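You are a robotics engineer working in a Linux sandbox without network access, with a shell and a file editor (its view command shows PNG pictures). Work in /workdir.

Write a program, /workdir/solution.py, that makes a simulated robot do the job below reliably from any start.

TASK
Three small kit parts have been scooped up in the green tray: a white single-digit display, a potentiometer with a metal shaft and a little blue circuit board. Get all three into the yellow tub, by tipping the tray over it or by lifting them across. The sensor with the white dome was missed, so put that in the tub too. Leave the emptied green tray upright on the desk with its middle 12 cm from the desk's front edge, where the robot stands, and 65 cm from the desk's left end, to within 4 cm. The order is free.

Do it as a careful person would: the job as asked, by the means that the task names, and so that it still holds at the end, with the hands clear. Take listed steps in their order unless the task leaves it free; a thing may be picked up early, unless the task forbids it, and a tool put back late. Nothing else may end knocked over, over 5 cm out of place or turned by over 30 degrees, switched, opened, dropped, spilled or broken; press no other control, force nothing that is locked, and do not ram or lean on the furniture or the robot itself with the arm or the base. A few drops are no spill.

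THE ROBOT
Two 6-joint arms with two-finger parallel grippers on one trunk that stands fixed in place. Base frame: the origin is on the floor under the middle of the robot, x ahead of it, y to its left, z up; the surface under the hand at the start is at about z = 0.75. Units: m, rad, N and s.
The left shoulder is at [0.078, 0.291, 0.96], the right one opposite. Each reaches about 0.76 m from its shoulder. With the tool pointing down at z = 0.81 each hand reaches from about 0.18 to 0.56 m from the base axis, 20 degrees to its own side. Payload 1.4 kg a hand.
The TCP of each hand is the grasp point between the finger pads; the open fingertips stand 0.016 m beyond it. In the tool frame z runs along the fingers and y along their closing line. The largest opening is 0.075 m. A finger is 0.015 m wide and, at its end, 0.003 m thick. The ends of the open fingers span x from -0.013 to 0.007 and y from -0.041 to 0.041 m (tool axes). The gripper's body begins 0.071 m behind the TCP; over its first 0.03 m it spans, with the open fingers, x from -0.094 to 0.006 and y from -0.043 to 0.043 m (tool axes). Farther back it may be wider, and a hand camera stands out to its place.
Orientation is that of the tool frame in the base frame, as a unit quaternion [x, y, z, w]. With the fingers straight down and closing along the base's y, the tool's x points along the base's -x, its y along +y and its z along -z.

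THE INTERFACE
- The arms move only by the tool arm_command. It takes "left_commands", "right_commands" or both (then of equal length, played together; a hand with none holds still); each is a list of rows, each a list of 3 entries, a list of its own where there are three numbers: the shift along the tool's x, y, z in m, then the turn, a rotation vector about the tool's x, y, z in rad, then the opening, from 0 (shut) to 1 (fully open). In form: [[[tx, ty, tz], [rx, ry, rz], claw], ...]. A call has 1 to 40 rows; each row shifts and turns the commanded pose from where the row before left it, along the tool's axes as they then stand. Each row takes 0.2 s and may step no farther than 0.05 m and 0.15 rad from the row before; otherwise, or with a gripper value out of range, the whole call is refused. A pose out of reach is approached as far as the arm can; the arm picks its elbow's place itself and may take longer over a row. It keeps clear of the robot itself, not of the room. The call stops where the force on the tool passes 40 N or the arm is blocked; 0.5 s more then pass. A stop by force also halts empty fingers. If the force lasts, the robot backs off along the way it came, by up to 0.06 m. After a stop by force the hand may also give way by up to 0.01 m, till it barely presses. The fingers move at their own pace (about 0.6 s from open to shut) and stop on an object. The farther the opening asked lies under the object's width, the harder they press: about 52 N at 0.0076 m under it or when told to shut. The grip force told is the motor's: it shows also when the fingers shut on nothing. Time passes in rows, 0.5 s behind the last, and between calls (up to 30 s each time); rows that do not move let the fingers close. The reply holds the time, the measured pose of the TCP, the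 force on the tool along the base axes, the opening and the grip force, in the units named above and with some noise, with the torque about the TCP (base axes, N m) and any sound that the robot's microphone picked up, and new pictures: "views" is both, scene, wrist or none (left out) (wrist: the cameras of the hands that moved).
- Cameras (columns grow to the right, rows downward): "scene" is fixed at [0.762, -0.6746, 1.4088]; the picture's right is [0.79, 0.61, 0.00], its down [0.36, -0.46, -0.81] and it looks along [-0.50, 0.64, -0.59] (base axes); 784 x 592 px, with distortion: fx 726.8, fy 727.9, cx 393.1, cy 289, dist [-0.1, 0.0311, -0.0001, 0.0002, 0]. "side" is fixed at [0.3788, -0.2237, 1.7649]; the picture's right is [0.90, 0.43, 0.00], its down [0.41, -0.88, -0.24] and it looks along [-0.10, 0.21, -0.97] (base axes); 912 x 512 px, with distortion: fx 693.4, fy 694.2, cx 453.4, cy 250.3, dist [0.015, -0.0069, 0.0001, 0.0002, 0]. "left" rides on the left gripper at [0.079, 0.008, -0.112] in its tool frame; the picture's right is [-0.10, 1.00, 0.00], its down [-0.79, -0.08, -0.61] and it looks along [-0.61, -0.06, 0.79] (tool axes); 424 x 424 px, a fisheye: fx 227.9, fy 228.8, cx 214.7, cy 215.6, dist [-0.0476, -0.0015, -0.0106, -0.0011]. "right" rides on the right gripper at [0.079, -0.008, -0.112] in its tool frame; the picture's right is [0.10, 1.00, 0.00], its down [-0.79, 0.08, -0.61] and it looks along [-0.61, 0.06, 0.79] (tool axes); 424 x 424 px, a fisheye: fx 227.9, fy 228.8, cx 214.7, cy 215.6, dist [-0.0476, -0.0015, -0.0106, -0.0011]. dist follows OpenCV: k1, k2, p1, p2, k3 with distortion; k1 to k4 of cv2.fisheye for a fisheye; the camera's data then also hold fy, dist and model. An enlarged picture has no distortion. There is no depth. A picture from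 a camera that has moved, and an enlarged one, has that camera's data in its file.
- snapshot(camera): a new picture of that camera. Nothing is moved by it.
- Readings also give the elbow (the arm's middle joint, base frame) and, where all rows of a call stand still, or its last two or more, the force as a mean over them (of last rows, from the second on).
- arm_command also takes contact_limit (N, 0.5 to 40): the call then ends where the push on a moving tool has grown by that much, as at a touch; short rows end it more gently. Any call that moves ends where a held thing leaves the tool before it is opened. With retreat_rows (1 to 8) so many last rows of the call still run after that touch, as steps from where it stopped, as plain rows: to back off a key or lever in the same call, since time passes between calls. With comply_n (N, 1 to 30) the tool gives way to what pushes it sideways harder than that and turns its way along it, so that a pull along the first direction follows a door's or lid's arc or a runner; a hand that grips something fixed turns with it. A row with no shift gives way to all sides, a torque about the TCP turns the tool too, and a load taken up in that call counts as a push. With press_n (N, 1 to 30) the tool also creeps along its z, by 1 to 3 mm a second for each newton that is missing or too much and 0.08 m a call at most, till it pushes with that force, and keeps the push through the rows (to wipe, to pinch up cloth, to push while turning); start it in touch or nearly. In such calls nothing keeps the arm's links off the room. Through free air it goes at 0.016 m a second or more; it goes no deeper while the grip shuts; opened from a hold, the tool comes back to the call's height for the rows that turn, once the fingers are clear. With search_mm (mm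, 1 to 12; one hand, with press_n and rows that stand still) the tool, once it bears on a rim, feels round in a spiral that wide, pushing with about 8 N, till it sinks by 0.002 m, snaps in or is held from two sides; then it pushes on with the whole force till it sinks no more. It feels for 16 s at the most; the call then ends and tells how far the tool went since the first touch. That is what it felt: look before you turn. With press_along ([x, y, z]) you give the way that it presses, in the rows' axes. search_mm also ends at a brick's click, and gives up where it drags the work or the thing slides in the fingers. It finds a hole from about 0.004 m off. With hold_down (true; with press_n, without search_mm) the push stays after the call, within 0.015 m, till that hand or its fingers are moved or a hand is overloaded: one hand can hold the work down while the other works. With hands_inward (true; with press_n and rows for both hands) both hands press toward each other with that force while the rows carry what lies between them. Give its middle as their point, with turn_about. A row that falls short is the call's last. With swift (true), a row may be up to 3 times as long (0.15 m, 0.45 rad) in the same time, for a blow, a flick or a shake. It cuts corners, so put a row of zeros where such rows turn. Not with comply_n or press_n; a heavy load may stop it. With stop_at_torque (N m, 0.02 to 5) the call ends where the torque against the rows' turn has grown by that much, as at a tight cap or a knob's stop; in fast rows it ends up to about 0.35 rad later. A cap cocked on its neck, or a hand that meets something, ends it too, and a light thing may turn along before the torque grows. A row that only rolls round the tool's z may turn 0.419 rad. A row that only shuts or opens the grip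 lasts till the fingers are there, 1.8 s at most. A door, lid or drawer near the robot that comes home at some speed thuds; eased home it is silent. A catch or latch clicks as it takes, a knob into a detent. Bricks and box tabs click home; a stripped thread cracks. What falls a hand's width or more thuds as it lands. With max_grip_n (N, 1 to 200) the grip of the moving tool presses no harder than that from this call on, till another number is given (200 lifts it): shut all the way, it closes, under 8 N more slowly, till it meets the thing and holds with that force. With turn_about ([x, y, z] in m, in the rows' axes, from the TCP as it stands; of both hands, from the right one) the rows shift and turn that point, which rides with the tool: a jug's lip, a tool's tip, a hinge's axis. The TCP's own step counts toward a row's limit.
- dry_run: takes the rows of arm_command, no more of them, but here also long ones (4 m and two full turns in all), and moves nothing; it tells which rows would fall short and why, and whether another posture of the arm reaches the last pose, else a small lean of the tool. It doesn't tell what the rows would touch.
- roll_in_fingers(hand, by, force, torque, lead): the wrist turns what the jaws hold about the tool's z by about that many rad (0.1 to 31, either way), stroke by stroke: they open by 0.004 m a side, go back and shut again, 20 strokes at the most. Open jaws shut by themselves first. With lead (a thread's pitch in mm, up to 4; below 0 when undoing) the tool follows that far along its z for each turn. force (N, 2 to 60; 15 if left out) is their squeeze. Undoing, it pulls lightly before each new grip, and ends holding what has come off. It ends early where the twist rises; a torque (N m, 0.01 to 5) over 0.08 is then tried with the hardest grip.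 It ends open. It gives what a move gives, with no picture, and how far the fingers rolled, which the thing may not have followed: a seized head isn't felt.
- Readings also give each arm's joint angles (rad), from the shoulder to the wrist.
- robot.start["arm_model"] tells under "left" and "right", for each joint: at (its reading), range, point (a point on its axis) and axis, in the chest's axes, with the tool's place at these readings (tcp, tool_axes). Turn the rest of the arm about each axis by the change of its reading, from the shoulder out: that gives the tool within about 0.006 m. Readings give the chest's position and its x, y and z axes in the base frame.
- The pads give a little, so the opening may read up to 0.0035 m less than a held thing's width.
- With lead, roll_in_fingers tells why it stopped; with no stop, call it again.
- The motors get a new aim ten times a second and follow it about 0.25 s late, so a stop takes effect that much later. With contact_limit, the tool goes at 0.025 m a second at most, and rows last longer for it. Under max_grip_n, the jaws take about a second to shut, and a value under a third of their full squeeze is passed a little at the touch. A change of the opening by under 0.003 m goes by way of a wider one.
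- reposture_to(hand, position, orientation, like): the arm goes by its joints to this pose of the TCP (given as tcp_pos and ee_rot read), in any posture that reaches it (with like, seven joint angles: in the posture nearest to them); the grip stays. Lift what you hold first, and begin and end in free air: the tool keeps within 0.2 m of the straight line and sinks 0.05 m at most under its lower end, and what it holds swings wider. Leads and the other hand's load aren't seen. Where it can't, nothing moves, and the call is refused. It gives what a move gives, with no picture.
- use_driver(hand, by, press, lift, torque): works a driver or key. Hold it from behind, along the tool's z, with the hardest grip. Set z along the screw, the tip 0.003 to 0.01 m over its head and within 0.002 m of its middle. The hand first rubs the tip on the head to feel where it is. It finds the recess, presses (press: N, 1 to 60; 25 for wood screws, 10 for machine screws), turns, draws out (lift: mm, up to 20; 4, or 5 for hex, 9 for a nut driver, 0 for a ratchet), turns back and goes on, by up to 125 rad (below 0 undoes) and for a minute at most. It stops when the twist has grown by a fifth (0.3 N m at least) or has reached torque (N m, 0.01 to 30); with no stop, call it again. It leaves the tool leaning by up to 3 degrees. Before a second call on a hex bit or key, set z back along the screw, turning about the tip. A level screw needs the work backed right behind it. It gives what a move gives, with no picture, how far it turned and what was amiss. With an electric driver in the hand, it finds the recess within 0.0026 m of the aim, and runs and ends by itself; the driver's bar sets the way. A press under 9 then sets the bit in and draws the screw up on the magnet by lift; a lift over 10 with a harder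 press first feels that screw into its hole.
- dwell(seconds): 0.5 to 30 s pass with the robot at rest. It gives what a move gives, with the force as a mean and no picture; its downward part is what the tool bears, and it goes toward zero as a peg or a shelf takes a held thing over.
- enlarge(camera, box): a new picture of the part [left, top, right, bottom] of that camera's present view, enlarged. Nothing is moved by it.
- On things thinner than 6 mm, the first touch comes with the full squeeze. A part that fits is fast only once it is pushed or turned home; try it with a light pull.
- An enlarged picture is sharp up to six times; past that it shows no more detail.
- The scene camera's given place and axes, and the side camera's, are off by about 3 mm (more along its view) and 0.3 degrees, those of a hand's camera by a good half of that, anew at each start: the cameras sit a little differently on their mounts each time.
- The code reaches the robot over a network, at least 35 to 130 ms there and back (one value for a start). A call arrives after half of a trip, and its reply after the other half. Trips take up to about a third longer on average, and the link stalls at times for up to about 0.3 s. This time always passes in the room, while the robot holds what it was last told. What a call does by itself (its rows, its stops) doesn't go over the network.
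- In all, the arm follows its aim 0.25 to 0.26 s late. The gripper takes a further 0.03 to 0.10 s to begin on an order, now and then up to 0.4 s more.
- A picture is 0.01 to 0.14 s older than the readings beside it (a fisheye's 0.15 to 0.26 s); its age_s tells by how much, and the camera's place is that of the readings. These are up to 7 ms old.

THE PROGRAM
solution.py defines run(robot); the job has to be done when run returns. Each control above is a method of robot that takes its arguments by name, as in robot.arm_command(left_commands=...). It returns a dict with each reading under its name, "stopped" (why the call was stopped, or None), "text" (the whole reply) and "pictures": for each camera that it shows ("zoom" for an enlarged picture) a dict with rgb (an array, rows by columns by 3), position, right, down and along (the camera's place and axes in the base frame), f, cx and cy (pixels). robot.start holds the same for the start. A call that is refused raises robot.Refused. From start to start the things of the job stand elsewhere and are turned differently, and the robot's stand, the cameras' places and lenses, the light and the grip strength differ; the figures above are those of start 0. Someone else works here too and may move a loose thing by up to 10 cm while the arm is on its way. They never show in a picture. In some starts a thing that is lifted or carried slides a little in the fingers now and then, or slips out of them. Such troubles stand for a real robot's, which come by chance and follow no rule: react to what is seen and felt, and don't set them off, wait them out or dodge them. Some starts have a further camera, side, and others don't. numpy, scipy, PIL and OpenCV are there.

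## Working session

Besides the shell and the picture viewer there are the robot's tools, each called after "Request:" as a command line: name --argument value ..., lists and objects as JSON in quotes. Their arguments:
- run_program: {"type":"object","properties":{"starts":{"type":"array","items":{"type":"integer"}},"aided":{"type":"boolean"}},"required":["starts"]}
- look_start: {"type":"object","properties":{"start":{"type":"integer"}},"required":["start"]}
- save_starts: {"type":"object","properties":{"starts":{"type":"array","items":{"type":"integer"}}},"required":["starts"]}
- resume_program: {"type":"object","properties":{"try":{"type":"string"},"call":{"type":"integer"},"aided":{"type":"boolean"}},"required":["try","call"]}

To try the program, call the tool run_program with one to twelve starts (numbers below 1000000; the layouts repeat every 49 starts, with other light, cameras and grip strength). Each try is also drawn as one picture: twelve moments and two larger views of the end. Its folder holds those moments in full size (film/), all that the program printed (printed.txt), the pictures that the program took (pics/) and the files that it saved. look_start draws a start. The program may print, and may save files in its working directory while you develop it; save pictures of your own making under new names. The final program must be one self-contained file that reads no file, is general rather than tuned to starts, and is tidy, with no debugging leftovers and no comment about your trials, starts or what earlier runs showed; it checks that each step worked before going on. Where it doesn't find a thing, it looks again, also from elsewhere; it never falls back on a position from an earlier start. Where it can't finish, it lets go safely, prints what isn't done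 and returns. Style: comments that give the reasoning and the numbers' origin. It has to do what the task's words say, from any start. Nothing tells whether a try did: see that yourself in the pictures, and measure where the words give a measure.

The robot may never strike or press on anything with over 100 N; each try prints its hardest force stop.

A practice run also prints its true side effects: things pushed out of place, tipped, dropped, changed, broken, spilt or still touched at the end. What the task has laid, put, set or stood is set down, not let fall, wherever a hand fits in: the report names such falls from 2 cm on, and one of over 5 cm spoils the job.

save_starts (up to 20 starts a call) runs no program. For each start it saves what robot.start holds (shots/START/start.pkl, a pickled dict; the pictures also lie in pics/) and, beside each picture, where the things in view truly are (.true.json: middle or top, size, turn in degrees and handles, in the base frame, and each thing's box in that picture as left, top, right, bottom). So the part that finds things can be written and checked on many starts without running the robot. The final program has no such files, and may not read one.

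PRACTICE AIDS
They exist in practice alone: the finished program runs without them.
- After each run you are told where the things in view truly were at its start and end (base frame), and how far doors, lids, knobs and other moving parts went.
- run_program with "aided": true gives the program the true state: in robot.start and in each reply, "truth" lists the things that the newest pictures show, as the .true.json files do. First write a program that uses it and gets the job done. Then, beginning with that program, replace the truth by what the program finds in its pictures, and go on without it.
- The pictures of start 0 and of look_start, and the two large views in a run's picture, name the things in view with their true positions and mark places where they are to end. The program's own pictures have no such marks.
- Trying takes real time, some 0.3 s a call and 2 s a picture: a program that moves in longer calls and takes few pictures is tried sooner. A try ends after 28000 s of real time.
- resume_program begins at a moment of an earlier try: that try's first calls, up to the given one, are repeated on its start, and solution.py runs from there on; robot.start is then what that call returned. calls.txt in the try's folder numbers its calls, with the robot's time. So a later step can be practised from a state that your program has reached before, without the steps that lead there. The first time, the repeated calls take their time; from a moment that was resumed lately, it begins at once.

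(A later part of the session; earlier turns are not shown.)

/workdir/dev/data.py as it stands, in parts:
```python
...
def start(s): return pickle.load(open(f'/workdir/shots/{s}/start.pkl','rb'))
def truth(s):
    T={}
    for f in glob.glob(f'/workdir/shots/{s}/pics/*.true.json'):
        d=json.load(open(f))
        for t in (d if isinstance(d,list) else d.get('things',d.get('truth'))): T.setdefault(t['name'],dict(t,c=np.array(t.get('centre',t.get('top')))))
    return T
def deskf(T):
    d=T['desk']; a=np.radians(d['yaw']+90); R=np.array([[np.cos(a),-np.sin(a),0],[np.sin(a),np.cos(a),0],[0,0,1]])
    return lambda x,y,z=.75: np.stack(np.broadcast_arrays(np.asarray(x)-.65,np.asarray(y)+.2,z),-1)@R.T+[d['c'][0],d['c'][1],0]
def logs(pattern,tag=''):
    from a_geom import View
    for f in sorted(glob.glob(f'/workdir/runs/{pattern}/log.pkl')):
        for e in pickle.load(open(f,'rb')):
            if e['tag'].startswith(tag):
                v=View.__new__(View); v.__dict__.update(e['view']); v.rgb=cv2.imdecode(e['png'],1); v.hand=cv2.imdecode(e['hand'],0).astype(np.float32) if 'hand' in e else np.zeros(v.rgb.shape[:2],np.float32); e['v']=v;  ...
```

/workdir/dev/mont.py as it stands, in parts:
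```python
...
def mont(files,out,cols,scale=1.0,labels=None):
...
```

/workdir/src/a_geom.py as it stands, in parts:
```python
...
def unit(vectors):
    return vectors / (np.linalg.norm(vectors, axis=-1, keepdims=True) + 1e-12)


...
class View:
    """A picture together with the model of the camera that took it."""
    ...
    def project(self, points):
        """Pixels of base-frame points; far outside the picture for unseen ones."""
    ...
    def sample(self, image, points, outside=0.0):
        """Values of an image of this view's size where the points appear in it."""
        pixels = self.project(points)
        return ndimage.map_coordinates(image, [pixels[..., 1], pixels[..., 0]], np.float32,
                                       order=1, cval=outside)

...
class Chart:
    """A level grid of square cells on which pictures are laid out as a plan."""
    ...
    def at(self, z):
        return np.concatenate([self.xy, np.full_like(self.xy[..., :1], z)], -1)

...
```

```bash
cd /workdir; cat dev/spy.py dev/watch.py dev/sens.py dev/res.py dev/data.py dev/sh.py; cat solution.py; cat dev/notes.txt | head -50
```

```text
"""Development harness: records truth, pictures and moves; not part of the final program."""
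import sys; sys.path.insert(0,'/workdir/src'); sys.path.insert(0,'/workdir/dev')
import pickle,time,traceback,warnings,numpy as np,cv2
warnings.simplefilter('ignore'); np.set_printoptions(suppress=True,linewidth=200,precision=4)
OUT=open('notes.txt','w'); LOG=[]
KEY=('parts tray','spent cell tub','motion sensor','single-digit display','potentiometer','motor driver board')
class Spy:
    def __init__(s,robot,side=True):
        s.robot=robot; s.start=dict(robot.start); s.T={}; s.t=0; s.n=0; s.Refused=robot.Refused; s.upd(robot.start)
        if not side: s.start['pictures']={k:v for k,v in s.start['pictures'].items() if k!='side'}
    def upd(s,r):
        s.t=r.get('time',s.t)
        for t in r.get('truth',[]):
            n=t['name']; c=np.array(t.get('centre',t.get('top')))
            if n in KEY and n in s.T and np.linalg.norm((c-s.T[n]['c'])[:2])>.003: s.note('   MOVED',n,s.T[n]['c'],'->',c,t.get('yaw'),t.get('tilt'))
            s.T[n]=dict(t,c=c)
    def note(s,*a): print('%5.1f #%d'%(s.t,s.n),*a,file=OUT,flush=True)
    def __getattr__(s,name):
        f=getattr(s.robot,name)
        def call(**kw):
            r=f(**kw); s.n+=1; s.upd(r)
            if name=='arm_command':
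                ex=[l for l in r['text'].split('\n') if not l.startswith(('left_','right_','chest','time','left joints','right joints'))]
                if ex or r['stopped']: s.note('   TEXT',r['stopped'],ex)
                for side in('left','right'):
                    if side+'_commands' in kw and np.linalg.norm(r[side+'_contact_force'])>18: s.note('   FORCE',r[side+'_contact_force'],r[side+'_tcp_pos'])
            return r
        return call
def keep(spy,tag,v,**kw):
    d={k:np.copy(x) if isinstance(x,np.ndarray) else x for k,x in v.__dict__.items() if k not in('rgb','colours','hand')}
    LOG.append(dict(tag=tag,n=spy.n,png=cv2.imencode('.png',v.rgb)[1],view=d,hand=cv2.imencode('.png',np.uint8(v.hand>.1))[1],T={k:spy.T[k] for k in KEY+('desk',) if k in spy.T},**kw))
def dump(): pickle.dump(LOG,open('log.pkl','wb'))
def trace(spy,obj,name,before=None,after=None):
    f=getattr(obj,name)
    def g(*a,**k):
        if before: before(*a,**k)
        r=f(*a,**k)
        if after: after(r,*a,**k)
        return r
    setattr(obj,name,g)
from spy import *
import f_job,d_plan
from f_job import *
from t13 import eul
from data import deskf
def instrument(S,J):
    T=S.T; mm=lambda x:(np.asarray(x)*1000).round(1)
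    def err(k):
        t=T.get(KEY[0] if k is TRAY else KEY[1]); b=J.bins.get(k)
        if not b: return ['none']
        if not t: return [b.middle[:2].round(3),np.degrees(b.yaw).round(1)]
        return mm((b.middle-t['c'])[:2]),np.degrees(wrap(b.yaw-np.radians(t['yaw']),k.period)).round(1)
    def insp(r,arm,k,*a): S.note('inspect',arm.side,k.name,*err(k),np.degrees(arm.error[:6]).round(1),mm(arm.error[6:]).round()); keep(S,'inspect '+k.name,r,bin=(J.bins[k].middle,J.bins[k].yaw))
    trace(S,J,'inspect',after=insp)
    trace(S,J,'glance',after=lambda r,arm,k:S.note('glance',k.name,mm(r),*err(k)))
    def surv(r):
        S.note('survey',*err(TRAY),*err(TUB))
        for c,v in J.fixed.items(): keep(S,'parked '+c,v)
    trace(S,J,'survey',after=surv)
    trace(S,J,'search',before=lambda arm,k:S.note('SEARCH',k.name))
    trace(S,J,'approach',after=lambda r,arm,p,*a:S.note('approach',arm.side,r,eul(p,arm),'o',mm(p.opening),'err',mm(arm.pose[0]-p.place)))
    trace(S,J,'sight_sensor',after=lambda r,arm:S.note('sight',mm(r),round(J.sensor.likeness,2),J.sensor.middle,np.degrees(J.sensor.yaw).round()))
    for n in('shift_tray','move_part','move_sensor','find_goal','recover','move_stray','final_check'):
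        if hasattr(J,n): trace(S,J,n,before=lambda *a,n=n:S.note('==',n))
    for a in J.arms:
        trace(S,a,'fingers',after=lambda r,o,**k:S.note('  fingers',round(o,4),r))
        trace(S,a,'check_eye',after=lambda r,a=a:S.note('  eye',a.side,r,mm(a.eye_error)))
        trace(S,a,'look',after=lambda r,*p,a=a:keep(S,('zoom ' if p else 'wide ')+a.side,r,pose=a.pose,at=p))
    if not hasattr(f_job,'_fs'):
        f_job._fs=f_job.fit_sensor
        def fs(v,near,r):
            x=f_job._fs(v,near,r); S.note('  fit_sensor',near,round(x.likeness,2)); keep(S,'sensor',v,near=near,r=r); return x
        f_job.fit_sensor=fs
        f_job._pt=f_job.parts_in_tray
        def pt(v,t):
            x=f_job._pt(v,t); S.note('  parts',[int(p.area*1e6) for p in x]); return x
        f_job.parts_in_tray=pt
def run(robot):
    S=Spy(robot); J=Job(S); T=S.T
    def find_goal():
        a=J.arms[0]; J.use(a); J.goal=deskf(T)(.28,.1); yaw=np.radians(T['desk']['yaw']+180)-.2; b=min(yaw,np.radians(55))
        travel(a,J.obstacles(),a.chain.base*[1,1,0]+heading(b)*.3+UP*1.12,tool_axes(yaw,np.radians(18))); keep(S,'lookout',a.look())
    J.find_goal=find_goal; instrument(S,J); bad=0
    try:
        for _ in range(20):
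            try:
                if J.step(): break
            except Trouble as e:
                S.note('TROUBLE',e); print('TROUBLE',e); J.recover(); bad+=1
                if bad>3: break
        J.survey(); keep(S,'tub end',J.inspect(J.carrier,TUB)); J.park(J.carrier)
    except Exception: S.note(traceback.format_exc()); print('CRASH')
    dump()
from watch import *
def run(robot):
    S=Spy(robot); J=Job(S); T=S.T; instrument(S,J); mm=lambda x:(np.asarray(x)*1000).round(1)
    def deliver(arm,load):
        keep(S,'held',arm.look(arm.pose[0],.05)); print('HELD w',arm.width,T['motion sensor']['c'],T['motion sensor'].get('tilt'))
        real(arm,load)
    real=J.deliver
    J.deliver=deliver
    for a in J.arms:
        def pre(o,a=a,**k):
            if o==0:
                v=a.look(a.pose[0]+.012*a.pose[1][:,2],.04); keep(S,'before',v); f=f_job._fs(v,J.sensor.middle,.006)
                print('  before: core in tool',mm((f.core-a.pose[0])@a.pose[1]),'planned',mm((J.sensor.core-a.pose[0])@a.pose[1]),round(f.likeness,2))
        trace(S,a,'fingers',before=pre)
    trace(S,J,'approach',after=lambda r,arm,p,*a:print('  approach',arm.side,r,eul(p,arm),'o',mm(p.opening),'err',mm(arm.pose[0]-p.place)))
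    try:
        J.step()
        for _ in range(2):
            try: J.move_sensor(); break
            except Trouble as e: S.note('TROUBLE',e); print('TROUBLE',e); J.recover()
    except Exception: S.note(traceback.format_exc()); print('CRASH')
    dump()
from watch import *
from data import start
def resume(robot,s):
    st=dict(start(s)); st.update({k:v for k,v in robot.start.items() if k not in('pictures',)}); 
    class R:
        Refused=robot.Refused
        def __getattr__(s,n): return getattr(robot,n)
    r=R(); r.start=start(s); S=Spy(r); J=Job(S); 
    for a in J.arms: a.reading=st; a.aim=a.joints; a.opening=a.width
    S.upd(robot.start); return S,J
def run(robot):
    S,J=resume(robot,23); a=J.arms[1]; a.opening=0; T=S.T
    def show(tag):
        v=a.look(a.pose[0]+.01*a.pose[1][:,2],.035); keep(S,'held',v); p,ax=a.read_pose
        print(tag,round(S.t,1),a.width,a.reading['right_gripper_force'],((T['motion sensor']['c']-p)@ax*1000).round(1),T['motion sensor'].get('tilt'))
    try:
        show('0')
        b=-np.radians(50); place=a.chain.base*[1,1,0]+.25*heading(b)+.96*UP
        path=a.way(a.joints,a.solve(place,tool_axes(b,np.radians(20)))[0])
        for k,p in enumerate(np.array_split(path,5)): a.follow(np.vstack([a.joints,p]),.18); show(k)
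    except Trouble as e: print(e)
    dump()
import sys,json,pickle,glob; sys.path.insert(0,'/workdir/src'); sys.path.insert(0,'/workdir/dev')
import numpy as np,cv2
from mont import mont
np.set_printoptions(suppress=True,linewidth=200,precision=4)
def start(s): return pickle.load(open(f'/workdir/shots/{s}/start.pkl','rb'))
def truth(s):
    T={}
    for f in glob.glob(f'/workdir/shots/{s}/pics/*.true.json'):
        d=json.load(open(f))
        for t in (d if isinstance(d,list) else d.get('things',d.get('truth'))): T.setdefault(t['name'],dict(t,c=np.array(t.get('centre',t.get('top')))))
    return T
def deskf(T):
    d=T['desk']; a=np.radians(d['yaw']+90); R=np.array([[np.cos(a),-np.sin(a),0],[np.sin(a),np.cos(a),0],[0,0,1]])
    return lambda x,y,z=.75: np.stack(np.broadcast_arrays(np.asarray(x)-.65,np.asarray(y)+.2,z),-1)@R.T+[d['c'][0],d['c'][1],0]
def logs(pattern,tag=''):
    from a_geom import View
    for f in sorted(glob.glob(f'/workdir/runs/{pattern}/log.pkl')):
        for e in pickle.load(open(f,'rb')):
            if e['tag'].startswith(tag):
                v=View.__new__(View); v.__dict__.update(e['view']); v.rgb=cv2.imdecode(e['png'],1); v.hand=cv2.imdecode(e['hand'],0).astype(np.float32) if 'hand' in e else np.zeros(v.rgb.shape[:2],np.float32); e['v']=v; e['run']=f.split('/')[-2]; yield e
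# python sh.py pattern cols size tag1 tag2 ... : montage of logged pictures
from data import *
pat,cols,size=sys.argv[1],int(sys.argv[2]),int(sys.argv[3]); ims=[];lab=[]
for p in pat.split(','):
  for e in logs(p):
    if any(e['tag']==t or (t.endswith('*') and e['tag'].startswith(t[:-1])) for t in sys.argv[4:]):
        i=e['v'].rgb[...,::-1]; k=size/max(i.shape[:2]); i=cv2.resize(i,None,fx=k,fy=k,interpolation=cv2.INTER_AREA)
        if not e['tag'].startswith(('parked','zoom s')) and e['v'].position[2]<1.35: i=i[::-1,::-1]
        ims.append(np.ascontiguousarray(i)); lab.append(e['run'][9:]+' #%d '%e['n']+e['tag'])
mont(ims,'/tmp/a.png',cols,1.0,lab)
import sys; sys.path.insert(0,'/workdir/dev')
from watch import *
def run(robot):
    S=Spy(robot); J=Job(S)
    for a in J.arms: J.park(a)
    for a in J.arms:
        q=np.array([0,1.1,.415,.68,1.575,0]); out=[]
        for bend in (.6,.4,.3,.24,.19,.15,.11,.08):
            t=q+(bend+.24-.415)*np.array([0,-.5,1,-.5,0,0])
            try: a.follow(a.way(a.joints,t),.15)
            except Trouble as e: out.append('STOP'); break
            j=a.joints; r=S.dwell(seconds=2); a.reading=r; F=r[a.side+'_contact_force']
            out.append('%.2f:%+.0f'%(a.joints[2]-.24,F[0])); S.note(a.side,bend,(j-t).round(3),(a.joints-t).round(3),F,r[a.side+'_ft_torque'])
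            if abs(F[0])>28: break
        print(a.side,*out)
```

View /workdir/start0/pics/000_scene.png

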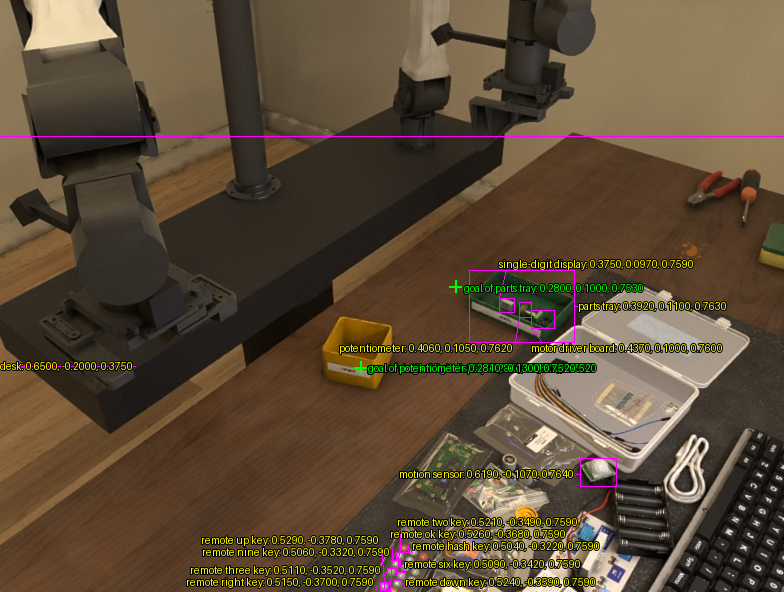

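View /workdir/start0/pics/000_side.png

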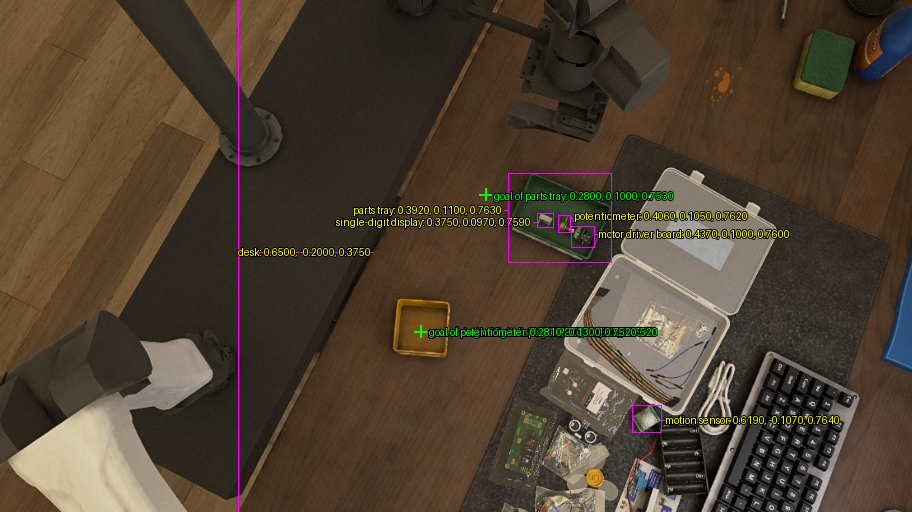

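```bash
cd /workdir/dev; cat mont.py; cat > t40.py <<'E'
from data import *
from a_geom import *
ims=[];lab=[]
for s in map(int,sys.argv[2].split(',')):
    st=start(s); T=truth(s); D=deskf(T)
    if sys.argv[1] not in st['pictures']: continue
    v=View(st['pictures'][sys.argv[1]]); im=v.rgb[...,::-1].copy()
    for P in (D(.16,np.linspace(-1,.75,30)),D(np.linspace(.16,1.1,20),.75)):
        for p in v.project(P): cv2.circle(im,tuple(np.int32(p)),2,(0,255,0),-1)
    ims.append(im); lab.append(str(s))
mont(ims,'/tmp/a.png',4,0.5,lab)
E
python t40.py scene 1,2,3,4,5,6,7,8,12,14,20,26,29,31,32,44; python - <<'E'
from data import *
for s in range(49):
    T=truth(s); st=start(s); D=deskf(T); print(s,round(T['desk']['yaw']+90),D(.16,.75)[:2].round(2),'goal',D(.28,.1)[:2].round(2),'side' in st['pictures'],np.round(st['pictures']['scene']['position'],2),T.get('spent cell tub',{}).get('c',np.zeros(2))[:2].round(2))
E
```

```text
import cv2,numpy as np,sys
def mont(files,out,cols,scale=1.0,labels=None):
    ims=[cv2.imread(f) if isinstance(f,str) else f for f in files]
    ims=[cv2.resize(i,None,fx=scale,fy=scale,interpolation=cv2.INTER_AREA if scale<1 else cv2.INTER_CUBIC) for i in ims]
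    h=max(i.shape[0] for i in ims);w=max(i.shape[1] for i in ims)
    rows=(len(ims)+cols-1)//cols
    M=np.zeros((h*rows,w*cols,3),np.uint8)
    for k,i in enumerate(ims):
        y,x=(k//cols)*h,(k%cols)*w
        M[y:y+i.shape[0],x:x+i.shape[1]]=i
        if labels: cv2.putText(M,str(labels[k]),(x+4,y+16),0,0.55,(0,255,255),2)
    cv2.imwrite(out,M)
if __name__=='__main__':
    cam=sys.argv[1]; ss=[int(a) for a in sys.argv[2:]]
    mont([f'shots/{s}/pics/000_{cam}.png' for s in ss],'pics/m.png',3,0.7,ss)
0 0 [0.16 0.75] goal [0.28 0.1 ] True [ 0.76 -0.67  1.41] [ 0.28 -0.13]
1 0 [0.26 0.8 ] goal [0.38 0.15] True [ 0.65 -0.72  1.44] [0.3  0.05]
2 0 [0.16 0.75] goal [0.28 0.1 ] True [ 1.02 -0.28  1.33] [ 0.35 -0.06]
3 0 [0.21 0.75] goal [0.33 0.1 ] True [0.99 0.21 1.35] [ 0.31 -0.11]
4 0 [0.21 0.75] goal [0.33 0.1 ] True [1.   0.03 1.47] [ 0.33 -0.04]
5 0 [0.21 0.8 ] goal [0.33 0.15] True [ 0.78 -0.48  1.51] [0.37 0.04]
6 -45 [0.71 0.42] goal [ 0.34 -0.13] True [ 1.   -0.36  1.51] [ 0.21 -0.24]
7 0 [0.26 0.75] goal [0.38 0.1 ] True [ 0.84 -0.63  1.47] [ 0.39 -0.07]
8 0 [0.26 0.85] goal [0.38 0.2 ] True [0.85 0.36 1.5 ] [0.37 0.07]
9 0 [0.21 0.8 ] goal [0.33 0.15] True [ 0.66 -0.69  1.41] [0.35 0.02]
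10 0 [0.16 0.85] goal [0.28 0.2 ] True [0.85 0.29 1.45] [0.29 0.05]
11 0 [0.26 0.85] goal [0.38 0.2 ] True [ 0.93 -0.38  1.51] [0.44 0.09]
12 -45 [0.93 0.63] goal [0.55 0.08] True [0.71 0.27 1.57] [ 0.37 -0.01]
13 0 [0.21 0.8 ] goal [0.33 0.15] True [ 0.66 -0.66  1.45] [ 0.35 -0.06]
14 -45 [0.75 0.45] goal [ 0.37 -0.09] True [ 1.1  -0.23  1.39] [ 0.2  -0.17]
15 0 [0.21 0.8 ] goal [0.33 0.15] True [ 0.78 -0.54  1.52] [ 0.37 -0.08]
16 -45 [0.68 0.45] goal [ 0.3  -0.09] True [ 0.78 -0.51  1.45] [ 0.21 -0.16]
17 0 [0.16 0.8 ] goal [0.28 0.15] True [0.74 0.16 1.61] [ 0.36 -0.06]
18 -45 [0.71 0.42] goal [ 0.34 -0.13] True [ 1.07 -0.27  1.51] [ 0.21 -0.16]
19 0 [0.21 0.8 ] goal [0.33 0.15] True [0.98 0.22 1.4 ] [0.38 0.05]
20 -45 [0.93 0.63] goal [0.55 0.08] True [ 0.32 -0.62  1.61] [0.38 0.02]
21 -45 [0.75 0.45] goal [ 0.37 -0.09] True [ 1.1  -0.04  1.72] [ 0.23 -0.14]
22 0 [0.21 0.85] goal [0.33 0.2 ] True [0.95 0.2  1.46] [0.35 0.08]
23 0 [0.26 0.85] goal [0.38 0.2 ] True [0.75 0.44 1.48] [0.34 0.01]
24 0 [0.21 0.8 ] goal [0.33 0.15] True [0.98 0.1  1.45] [0.34 0.04]
25 0 [0.26 0.85] goal [0.38 0.2 ] True [1.   0.21 1.47] [ 0.45 -0.04]
26 0 [0.26 0.8 ] goal [0.38 0.15] True [0.51 0.48 1.52] [ 0.47 -0.12]
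27 0 [0.16 0.75] goal [0.28 0.1 ] True [ 0.75 -0.69  1.4 ] [ 0.32 -0.05]
28 -45 [0.71 0.42] goal [ 0.34 -0.13] True [0.45 0.43 1.63] [ 0.23 -0.22]
29 -45 [0.93 0.7 ] goal [0.55 0.16] True [1.06 0.11 1.41] [0.39 0.  ]
30 0 [0.21 0.8 ] goal [0.33 0.15] True [1.08 0.07 1.33] [0.33 0.01]
31 -45 [0.93 0.7 ] goal [0.55 0.16] True [1.39 0.16 1.54] [0.42 0.09]
32 0 [0.26 0.75] goal [0.38 0.1 ] True [0.53 0.5  1.46] [ 0.46 -0.12]
33 -45 [0.71 0.49] goal [ 0.34 -0.06] True [0.84 0.   1.52] [ 0.21 -0.14]
34 0 [0.21 0.85] goal [0.33 0.2 ] True [0.86 0.29 1.5 ] [ 0.35 -0.01]
35 0 [0.16 0.8 ] goal [0.28 0.15] True [ 0.67 -0.58  1.49] [ 0.36 -0.08]
36 -45 [0.71 0.42] goal [ 0.34 -0.13] True [ 0.72 -0.07  1.56] [ 0.22 -0.2 ]
37 0 [0.16 0.75] goal [0.28 0.1 ] True [ 0.75 -0.67  1.43] [ 0.29 -0.11]
38 0 [0.21 0.8 ] goal [0.33 0.15] True [ 0.62 -0.74  1.34] [0.37 0.04]
39 -45 [0.71 0.42] goal [ 0.34 -0.13] True [0.65 0.33 1.66] [ 0.2  -0.17]
40 -45 [0.93 0.7 ] goal [0.55 0.16] True [ 1.09 -0.2   1.38] [0.39 0.06]
41 -45 [0.75 0.45] goal [ 0.37 -0.09] True [0.64 0.5  1.51] [ 0.2  -0.21]
42 0 [0.16 0.75] goal [0.28 0.1 ] True [ 0.72 -0.55  1.52] [ 0.23 -0.11]
43 0 [0.16 0.75] goal [0.28 0.1 ] True [0.92 0.28 1.34] [ 0.28 -0.06]
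44 0 [0.21 0.75] goal [0.33 0.1 ] True [ 0.73 -0.57  1.55] [ 0.42 -0.09]
45 0 [0.26 0.8 ] goal [0.38 0.15] True [ 0.3  -0.56  1.58] [0.37 0.04]
46 -45 [0.93 0.7 ] goal [0.55 0.16] True [ 1.09 -0.05  1.42] [0.4  0.02]
47 0 [0.26 0.8 ] goal [0.38 0.15] True [1.05 0.09 1.46] [ 0.38 -0.04]
48 -45 [0.93 0.63] goal [0.55 0.08] True [ 0.95 -0.06  1.53] [0.38 0.02]
```

View /tmp/a.png

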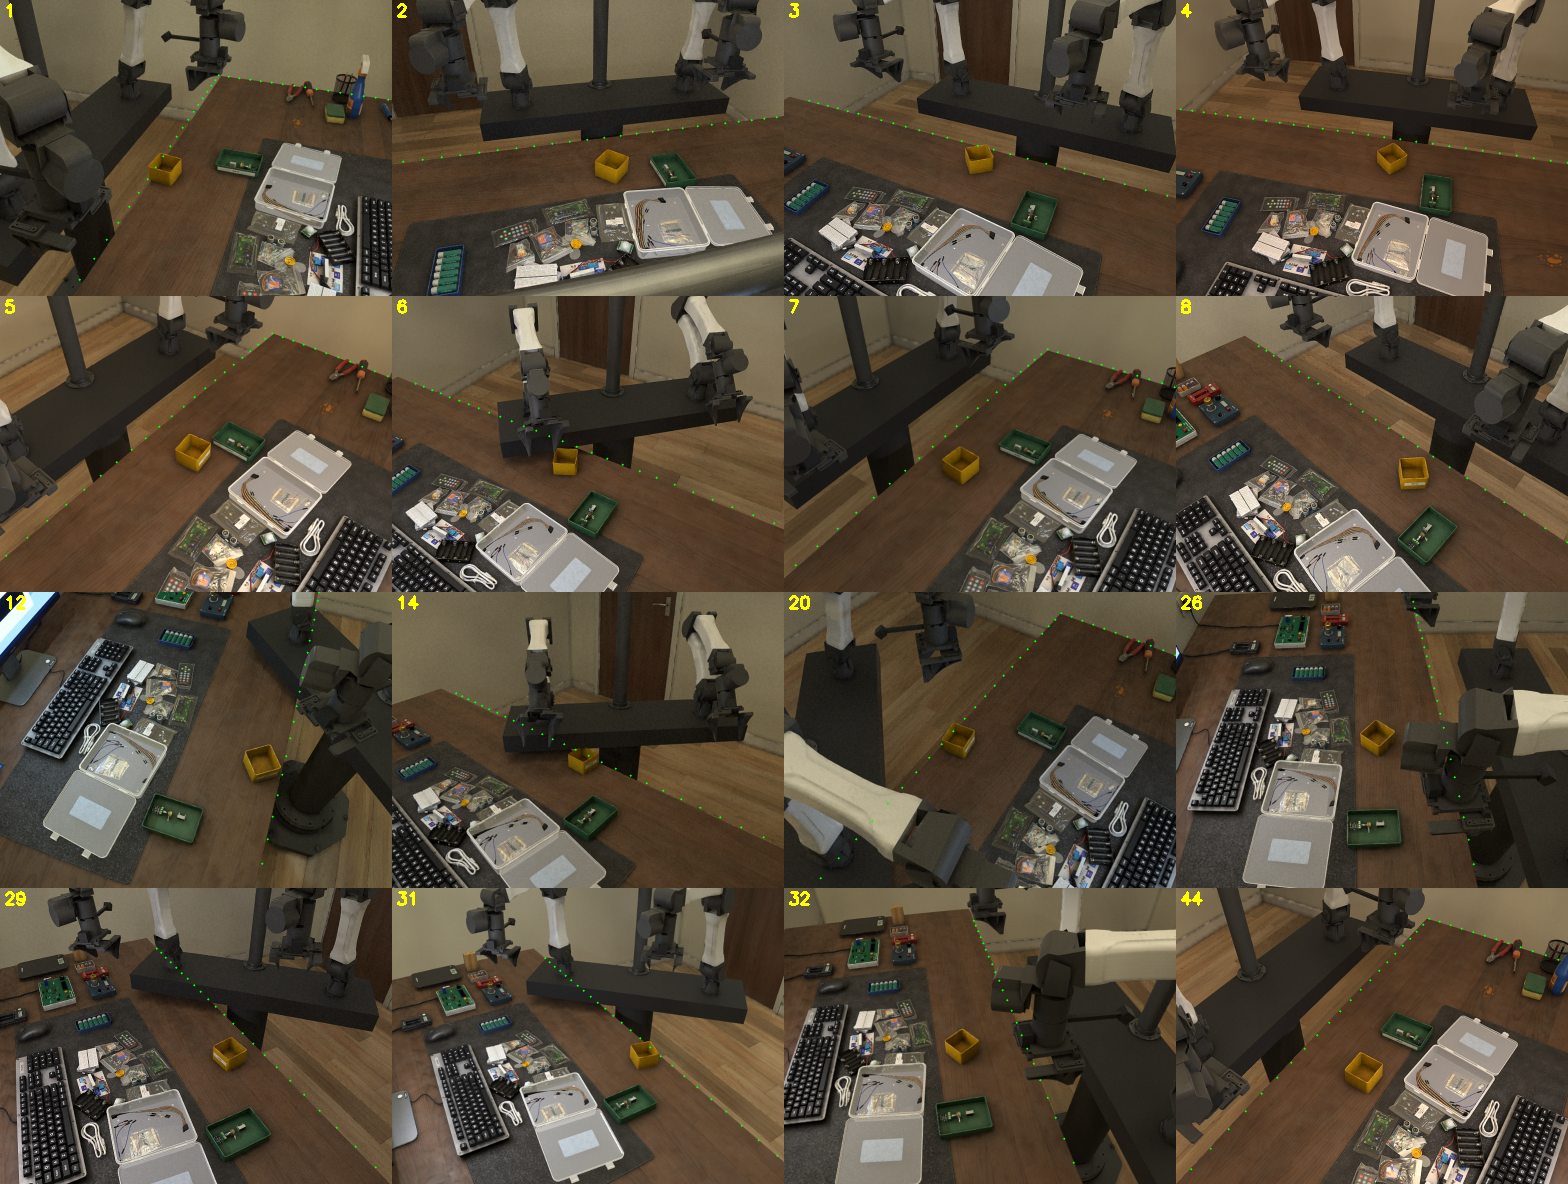

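```bash
cd /workdir/dev; cat > t41.py <<'E'
from data import *
from a_geom import *
ims=[];lab=[]
for e in logs(sys.argv[1],'lookout'):
    v=e['v']; D=deskf(e['T']); im=cv2.resize(v.rgb[...,::-1],None,fx=1.5,fy=1.5)
    for P in (D(.16,np.linspace(-1,.75,40)),D(np.linspace(.16,1.1,20),.75)):
        for p in v.project(P): cv2.circle(im,tuple(np.int32(p*1.5+.25)),2,(0,255,0),-1)
    ims.append(im[::-1,::-1].copy()); lab.append(e['run'])
mont(ims,'/tmp/a.png',3,0.8,lab)
E
python t41.py '01*'
```

```text
(no output)
```

View /tmp/a.png

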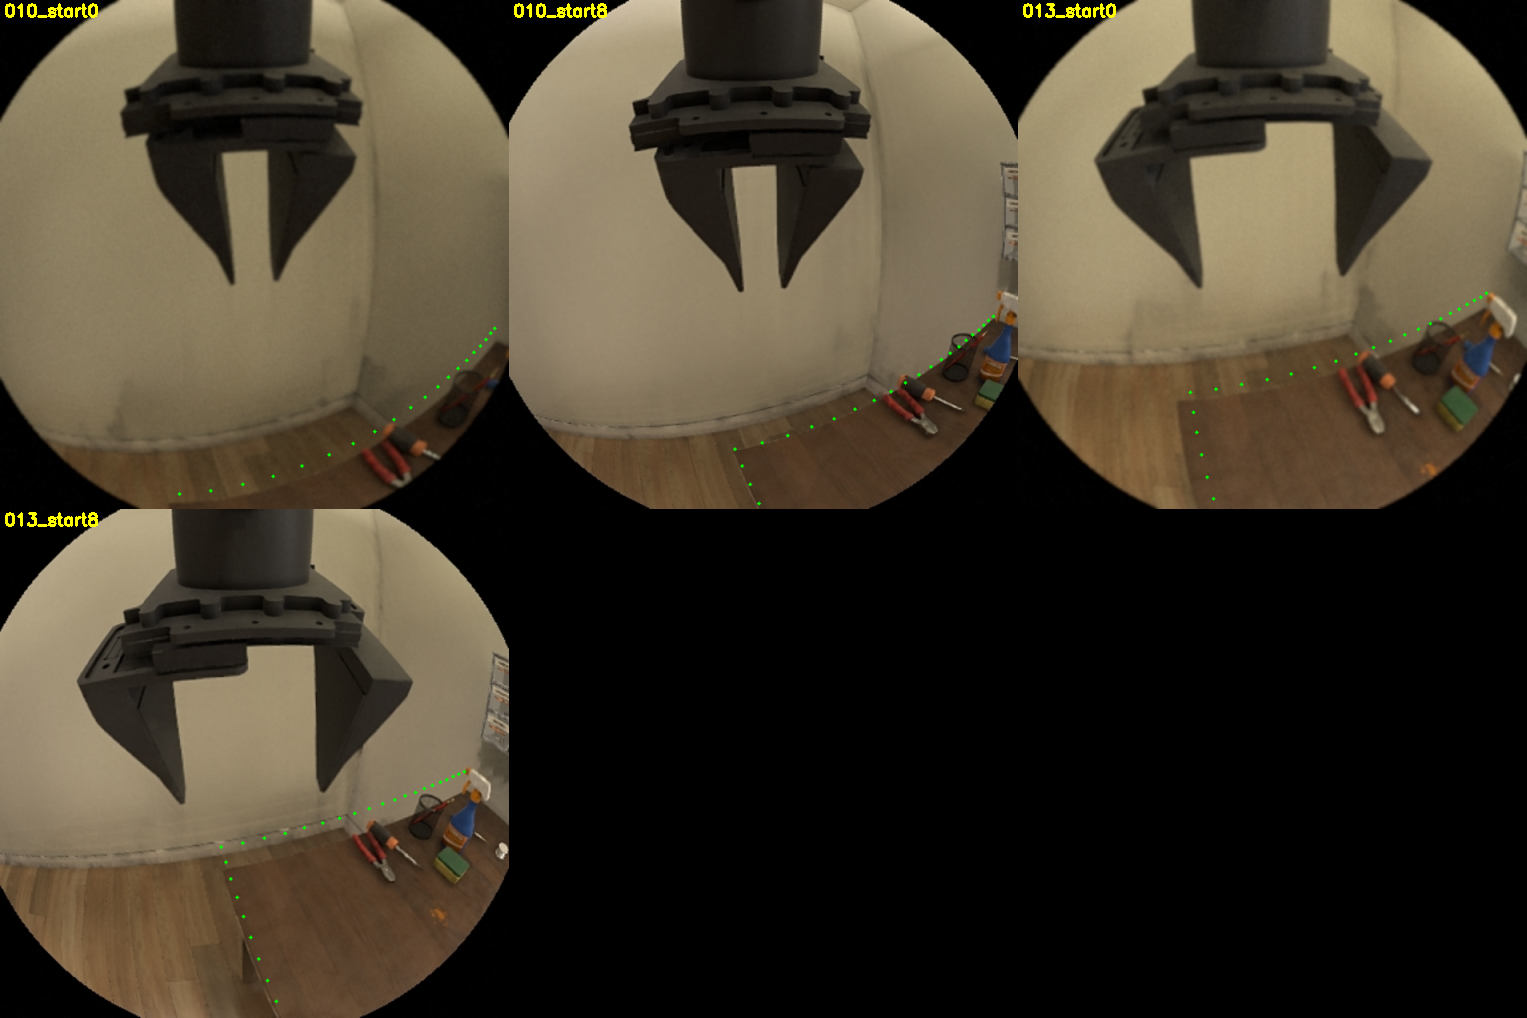

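```bash
cd /workdir/runs; head -14 013_start8/notes.txt; echo; head -14 013_start0/notes.txt; grep -n -i "lookout" 01[03]*/notes.txt; cd ../dev; python - <<'E'
from data import *
for e in logs('01[03]*','lookout'): print(e['run'],e['n'],e['v'].position,e['v'].axes[2])
E
```

```text
  6.5 #6 survey [-5.2 -1. ] -0.4 [-5.8 -0.3] -0.2
  6.5 #6 == find_goal
 10.7 #8   eye left True [-1.4  0.6 -1.9]
 16.6 #11 inspect left yellow tub [-8.2  2.7] -0.5 [ 0.   1.1  0.4  4.3 -0.2  3.9] [ 13. -14.   2.]
 23.5 #16 inspect left green tray [ -8.2 -12.8] 0.4 [ 0.3  0.1  0.5  2.5 -1.5  4.7] [11. -7. -2.]
 31.9 #21 == shift_tray
 38.7 #24 inspect left green tray [ -8.5 -12.4] 0.3 [ 0.  -0.1  0.3  1.9 -1.6  4.9] [ 6. -6. -3.]
 38.7 #24   parts [523, 266, 217]
 43.5 #27 glance green tray 4.8 [ -4.4 -11.2] 0.8
 47.8 #30 approach left True   0.2 y   8 t 15 r  -0 o 20.0 err [ 0.6  1.  -0.7]
 49.8 #31   fingers 0.0 0.0008
 51.1 #32    MOVED motor driver board [0.537 0.201 0.761] -> [0.533 0.202 0.763] -90.0 0
 51.1 #32    MOVED single-digit display [0.475 0.198 0.76 ] -> [0.471 0.198 0.763] -89.0 0
 51.1 #32    MOVED potentiometer [0.506 0.206 0.762] -> [0.502 0.207 0.765] -90.0 0

  6.8 #6 survey [-4.8  4.1] -0.0 [-5.2  4.2] 0.1
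  6.8 #6 == find_goal
  9.7 #8   eye left True [0.3 1.1 3.5]
 16.3 #11 inspect left yellow tub [-4.   4.8] -0.4 [0.4 0.1 0.1 1.8 1.7 6.3] [-6. -6.  2.]
 22.5 #16 inspect left green tray [-9.  5.] -0.8 [-0.7 -0.3  0.1  0.6 -0.4  4.4] [-9. -2. -2.]
 30.9 #21 == shift_tray
 37.6 #24 inspect left green tray [-9.9  4.3] -1.2 [-1.3 -0.3  0.1  0.2 -1.1  3.8] [-11.  -0.  -3.]
 37.6 #24   parts [504, 280, 257]
 42.5 #27 glance green tray 3.7 [-6.6  2.7] -1.2
 47.2 #31 approach left True   0.7 y  35 t  9 r   0 o 20.0 err [-0.8  0.4 -0.9]
 49.5 #32   fingers 0.0 0.0012
 53.3 #34    MOVED motor driver board [0.434 0.1   0.763] -> [0.33  0.089 0.766] -90.0 1
 53.3 #34    MOVED single-digit display [0.373 0.098 0.763] -> [0.268 0.087 0.766] -90.0 1
 53.3 #34    MOVED potentiometer [0.404 0.106 0.765] -> [0.299 0.094 0.768] -90.0 1
010_start0 28 [0.2296 0.5368 1.1469] [ 0.2978  0.9364 -0.1858]
010_start8 29 [0.2295 0.5362 1.1515] [ 0.2973  0.9394 -0.1709]
013_start0 21 [0.2168 0.4583 1.1901] [ 0.2635  0.8439 -0.4672]
013_start8 21 [0.2109 0.4537 1.1986] [ 0.2466  0.8288 -0.5022]
```

```bash
cd /workdir/dev; cat > t42.py <<'E'
from data import *
from a_geom import *
ims=[];lab=[]
C=Chart((.45,.2),np.array([.6,.8]),.005)
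for s in map(int,sys.argv[2].split(',')):
    st=start(s); T=truth(s); D=deskf(T)
    v=View(st['pictures'][sys.argv[1]]); c=v.colours; P=C.at(.75)
    red,blue,sh=[v.sample(ndimage.gaussian_filter(i,1.5),P) for i in (c.red,c.blue,c.shade)]
    ring=(np.linalg.norm(C.xy-T['parts tray']['c'][:2],axis=-1)<.16)&(v.sample(np.float32(c.wood),P)>.9)
    m=[np.median(x[ring]) for x in (red,blue,sh)]; t=unit(np.array(m[:2]))
    along=(red*t[0]+blue*t[1])-np.hypot(*m[:2]); cross=-(red*t[1]-blue*t[0])
    rgb=np.stack([v.sample(v.rgb[...,k],P) for k in(2,1,0)],-1)*1.6
    f=lambda x,k:cv2.applyColorMap(np.uint8(np.clip(128+128*x/k,0,255)),cv2.COLORMAP_JET)
    for i in (np.uint8(np.clip(rgb,0,255)),f(cross,.15),f(along,.3),f(sh-m[2],.8)): ims.append(i[::-1,::-1].copy()); lab.append(s)
mont(ims,'/tmp/a.png',4,1.0,lab)
E
python t42.py scene 0,6,12,20,29
```

```text
(no output)
```

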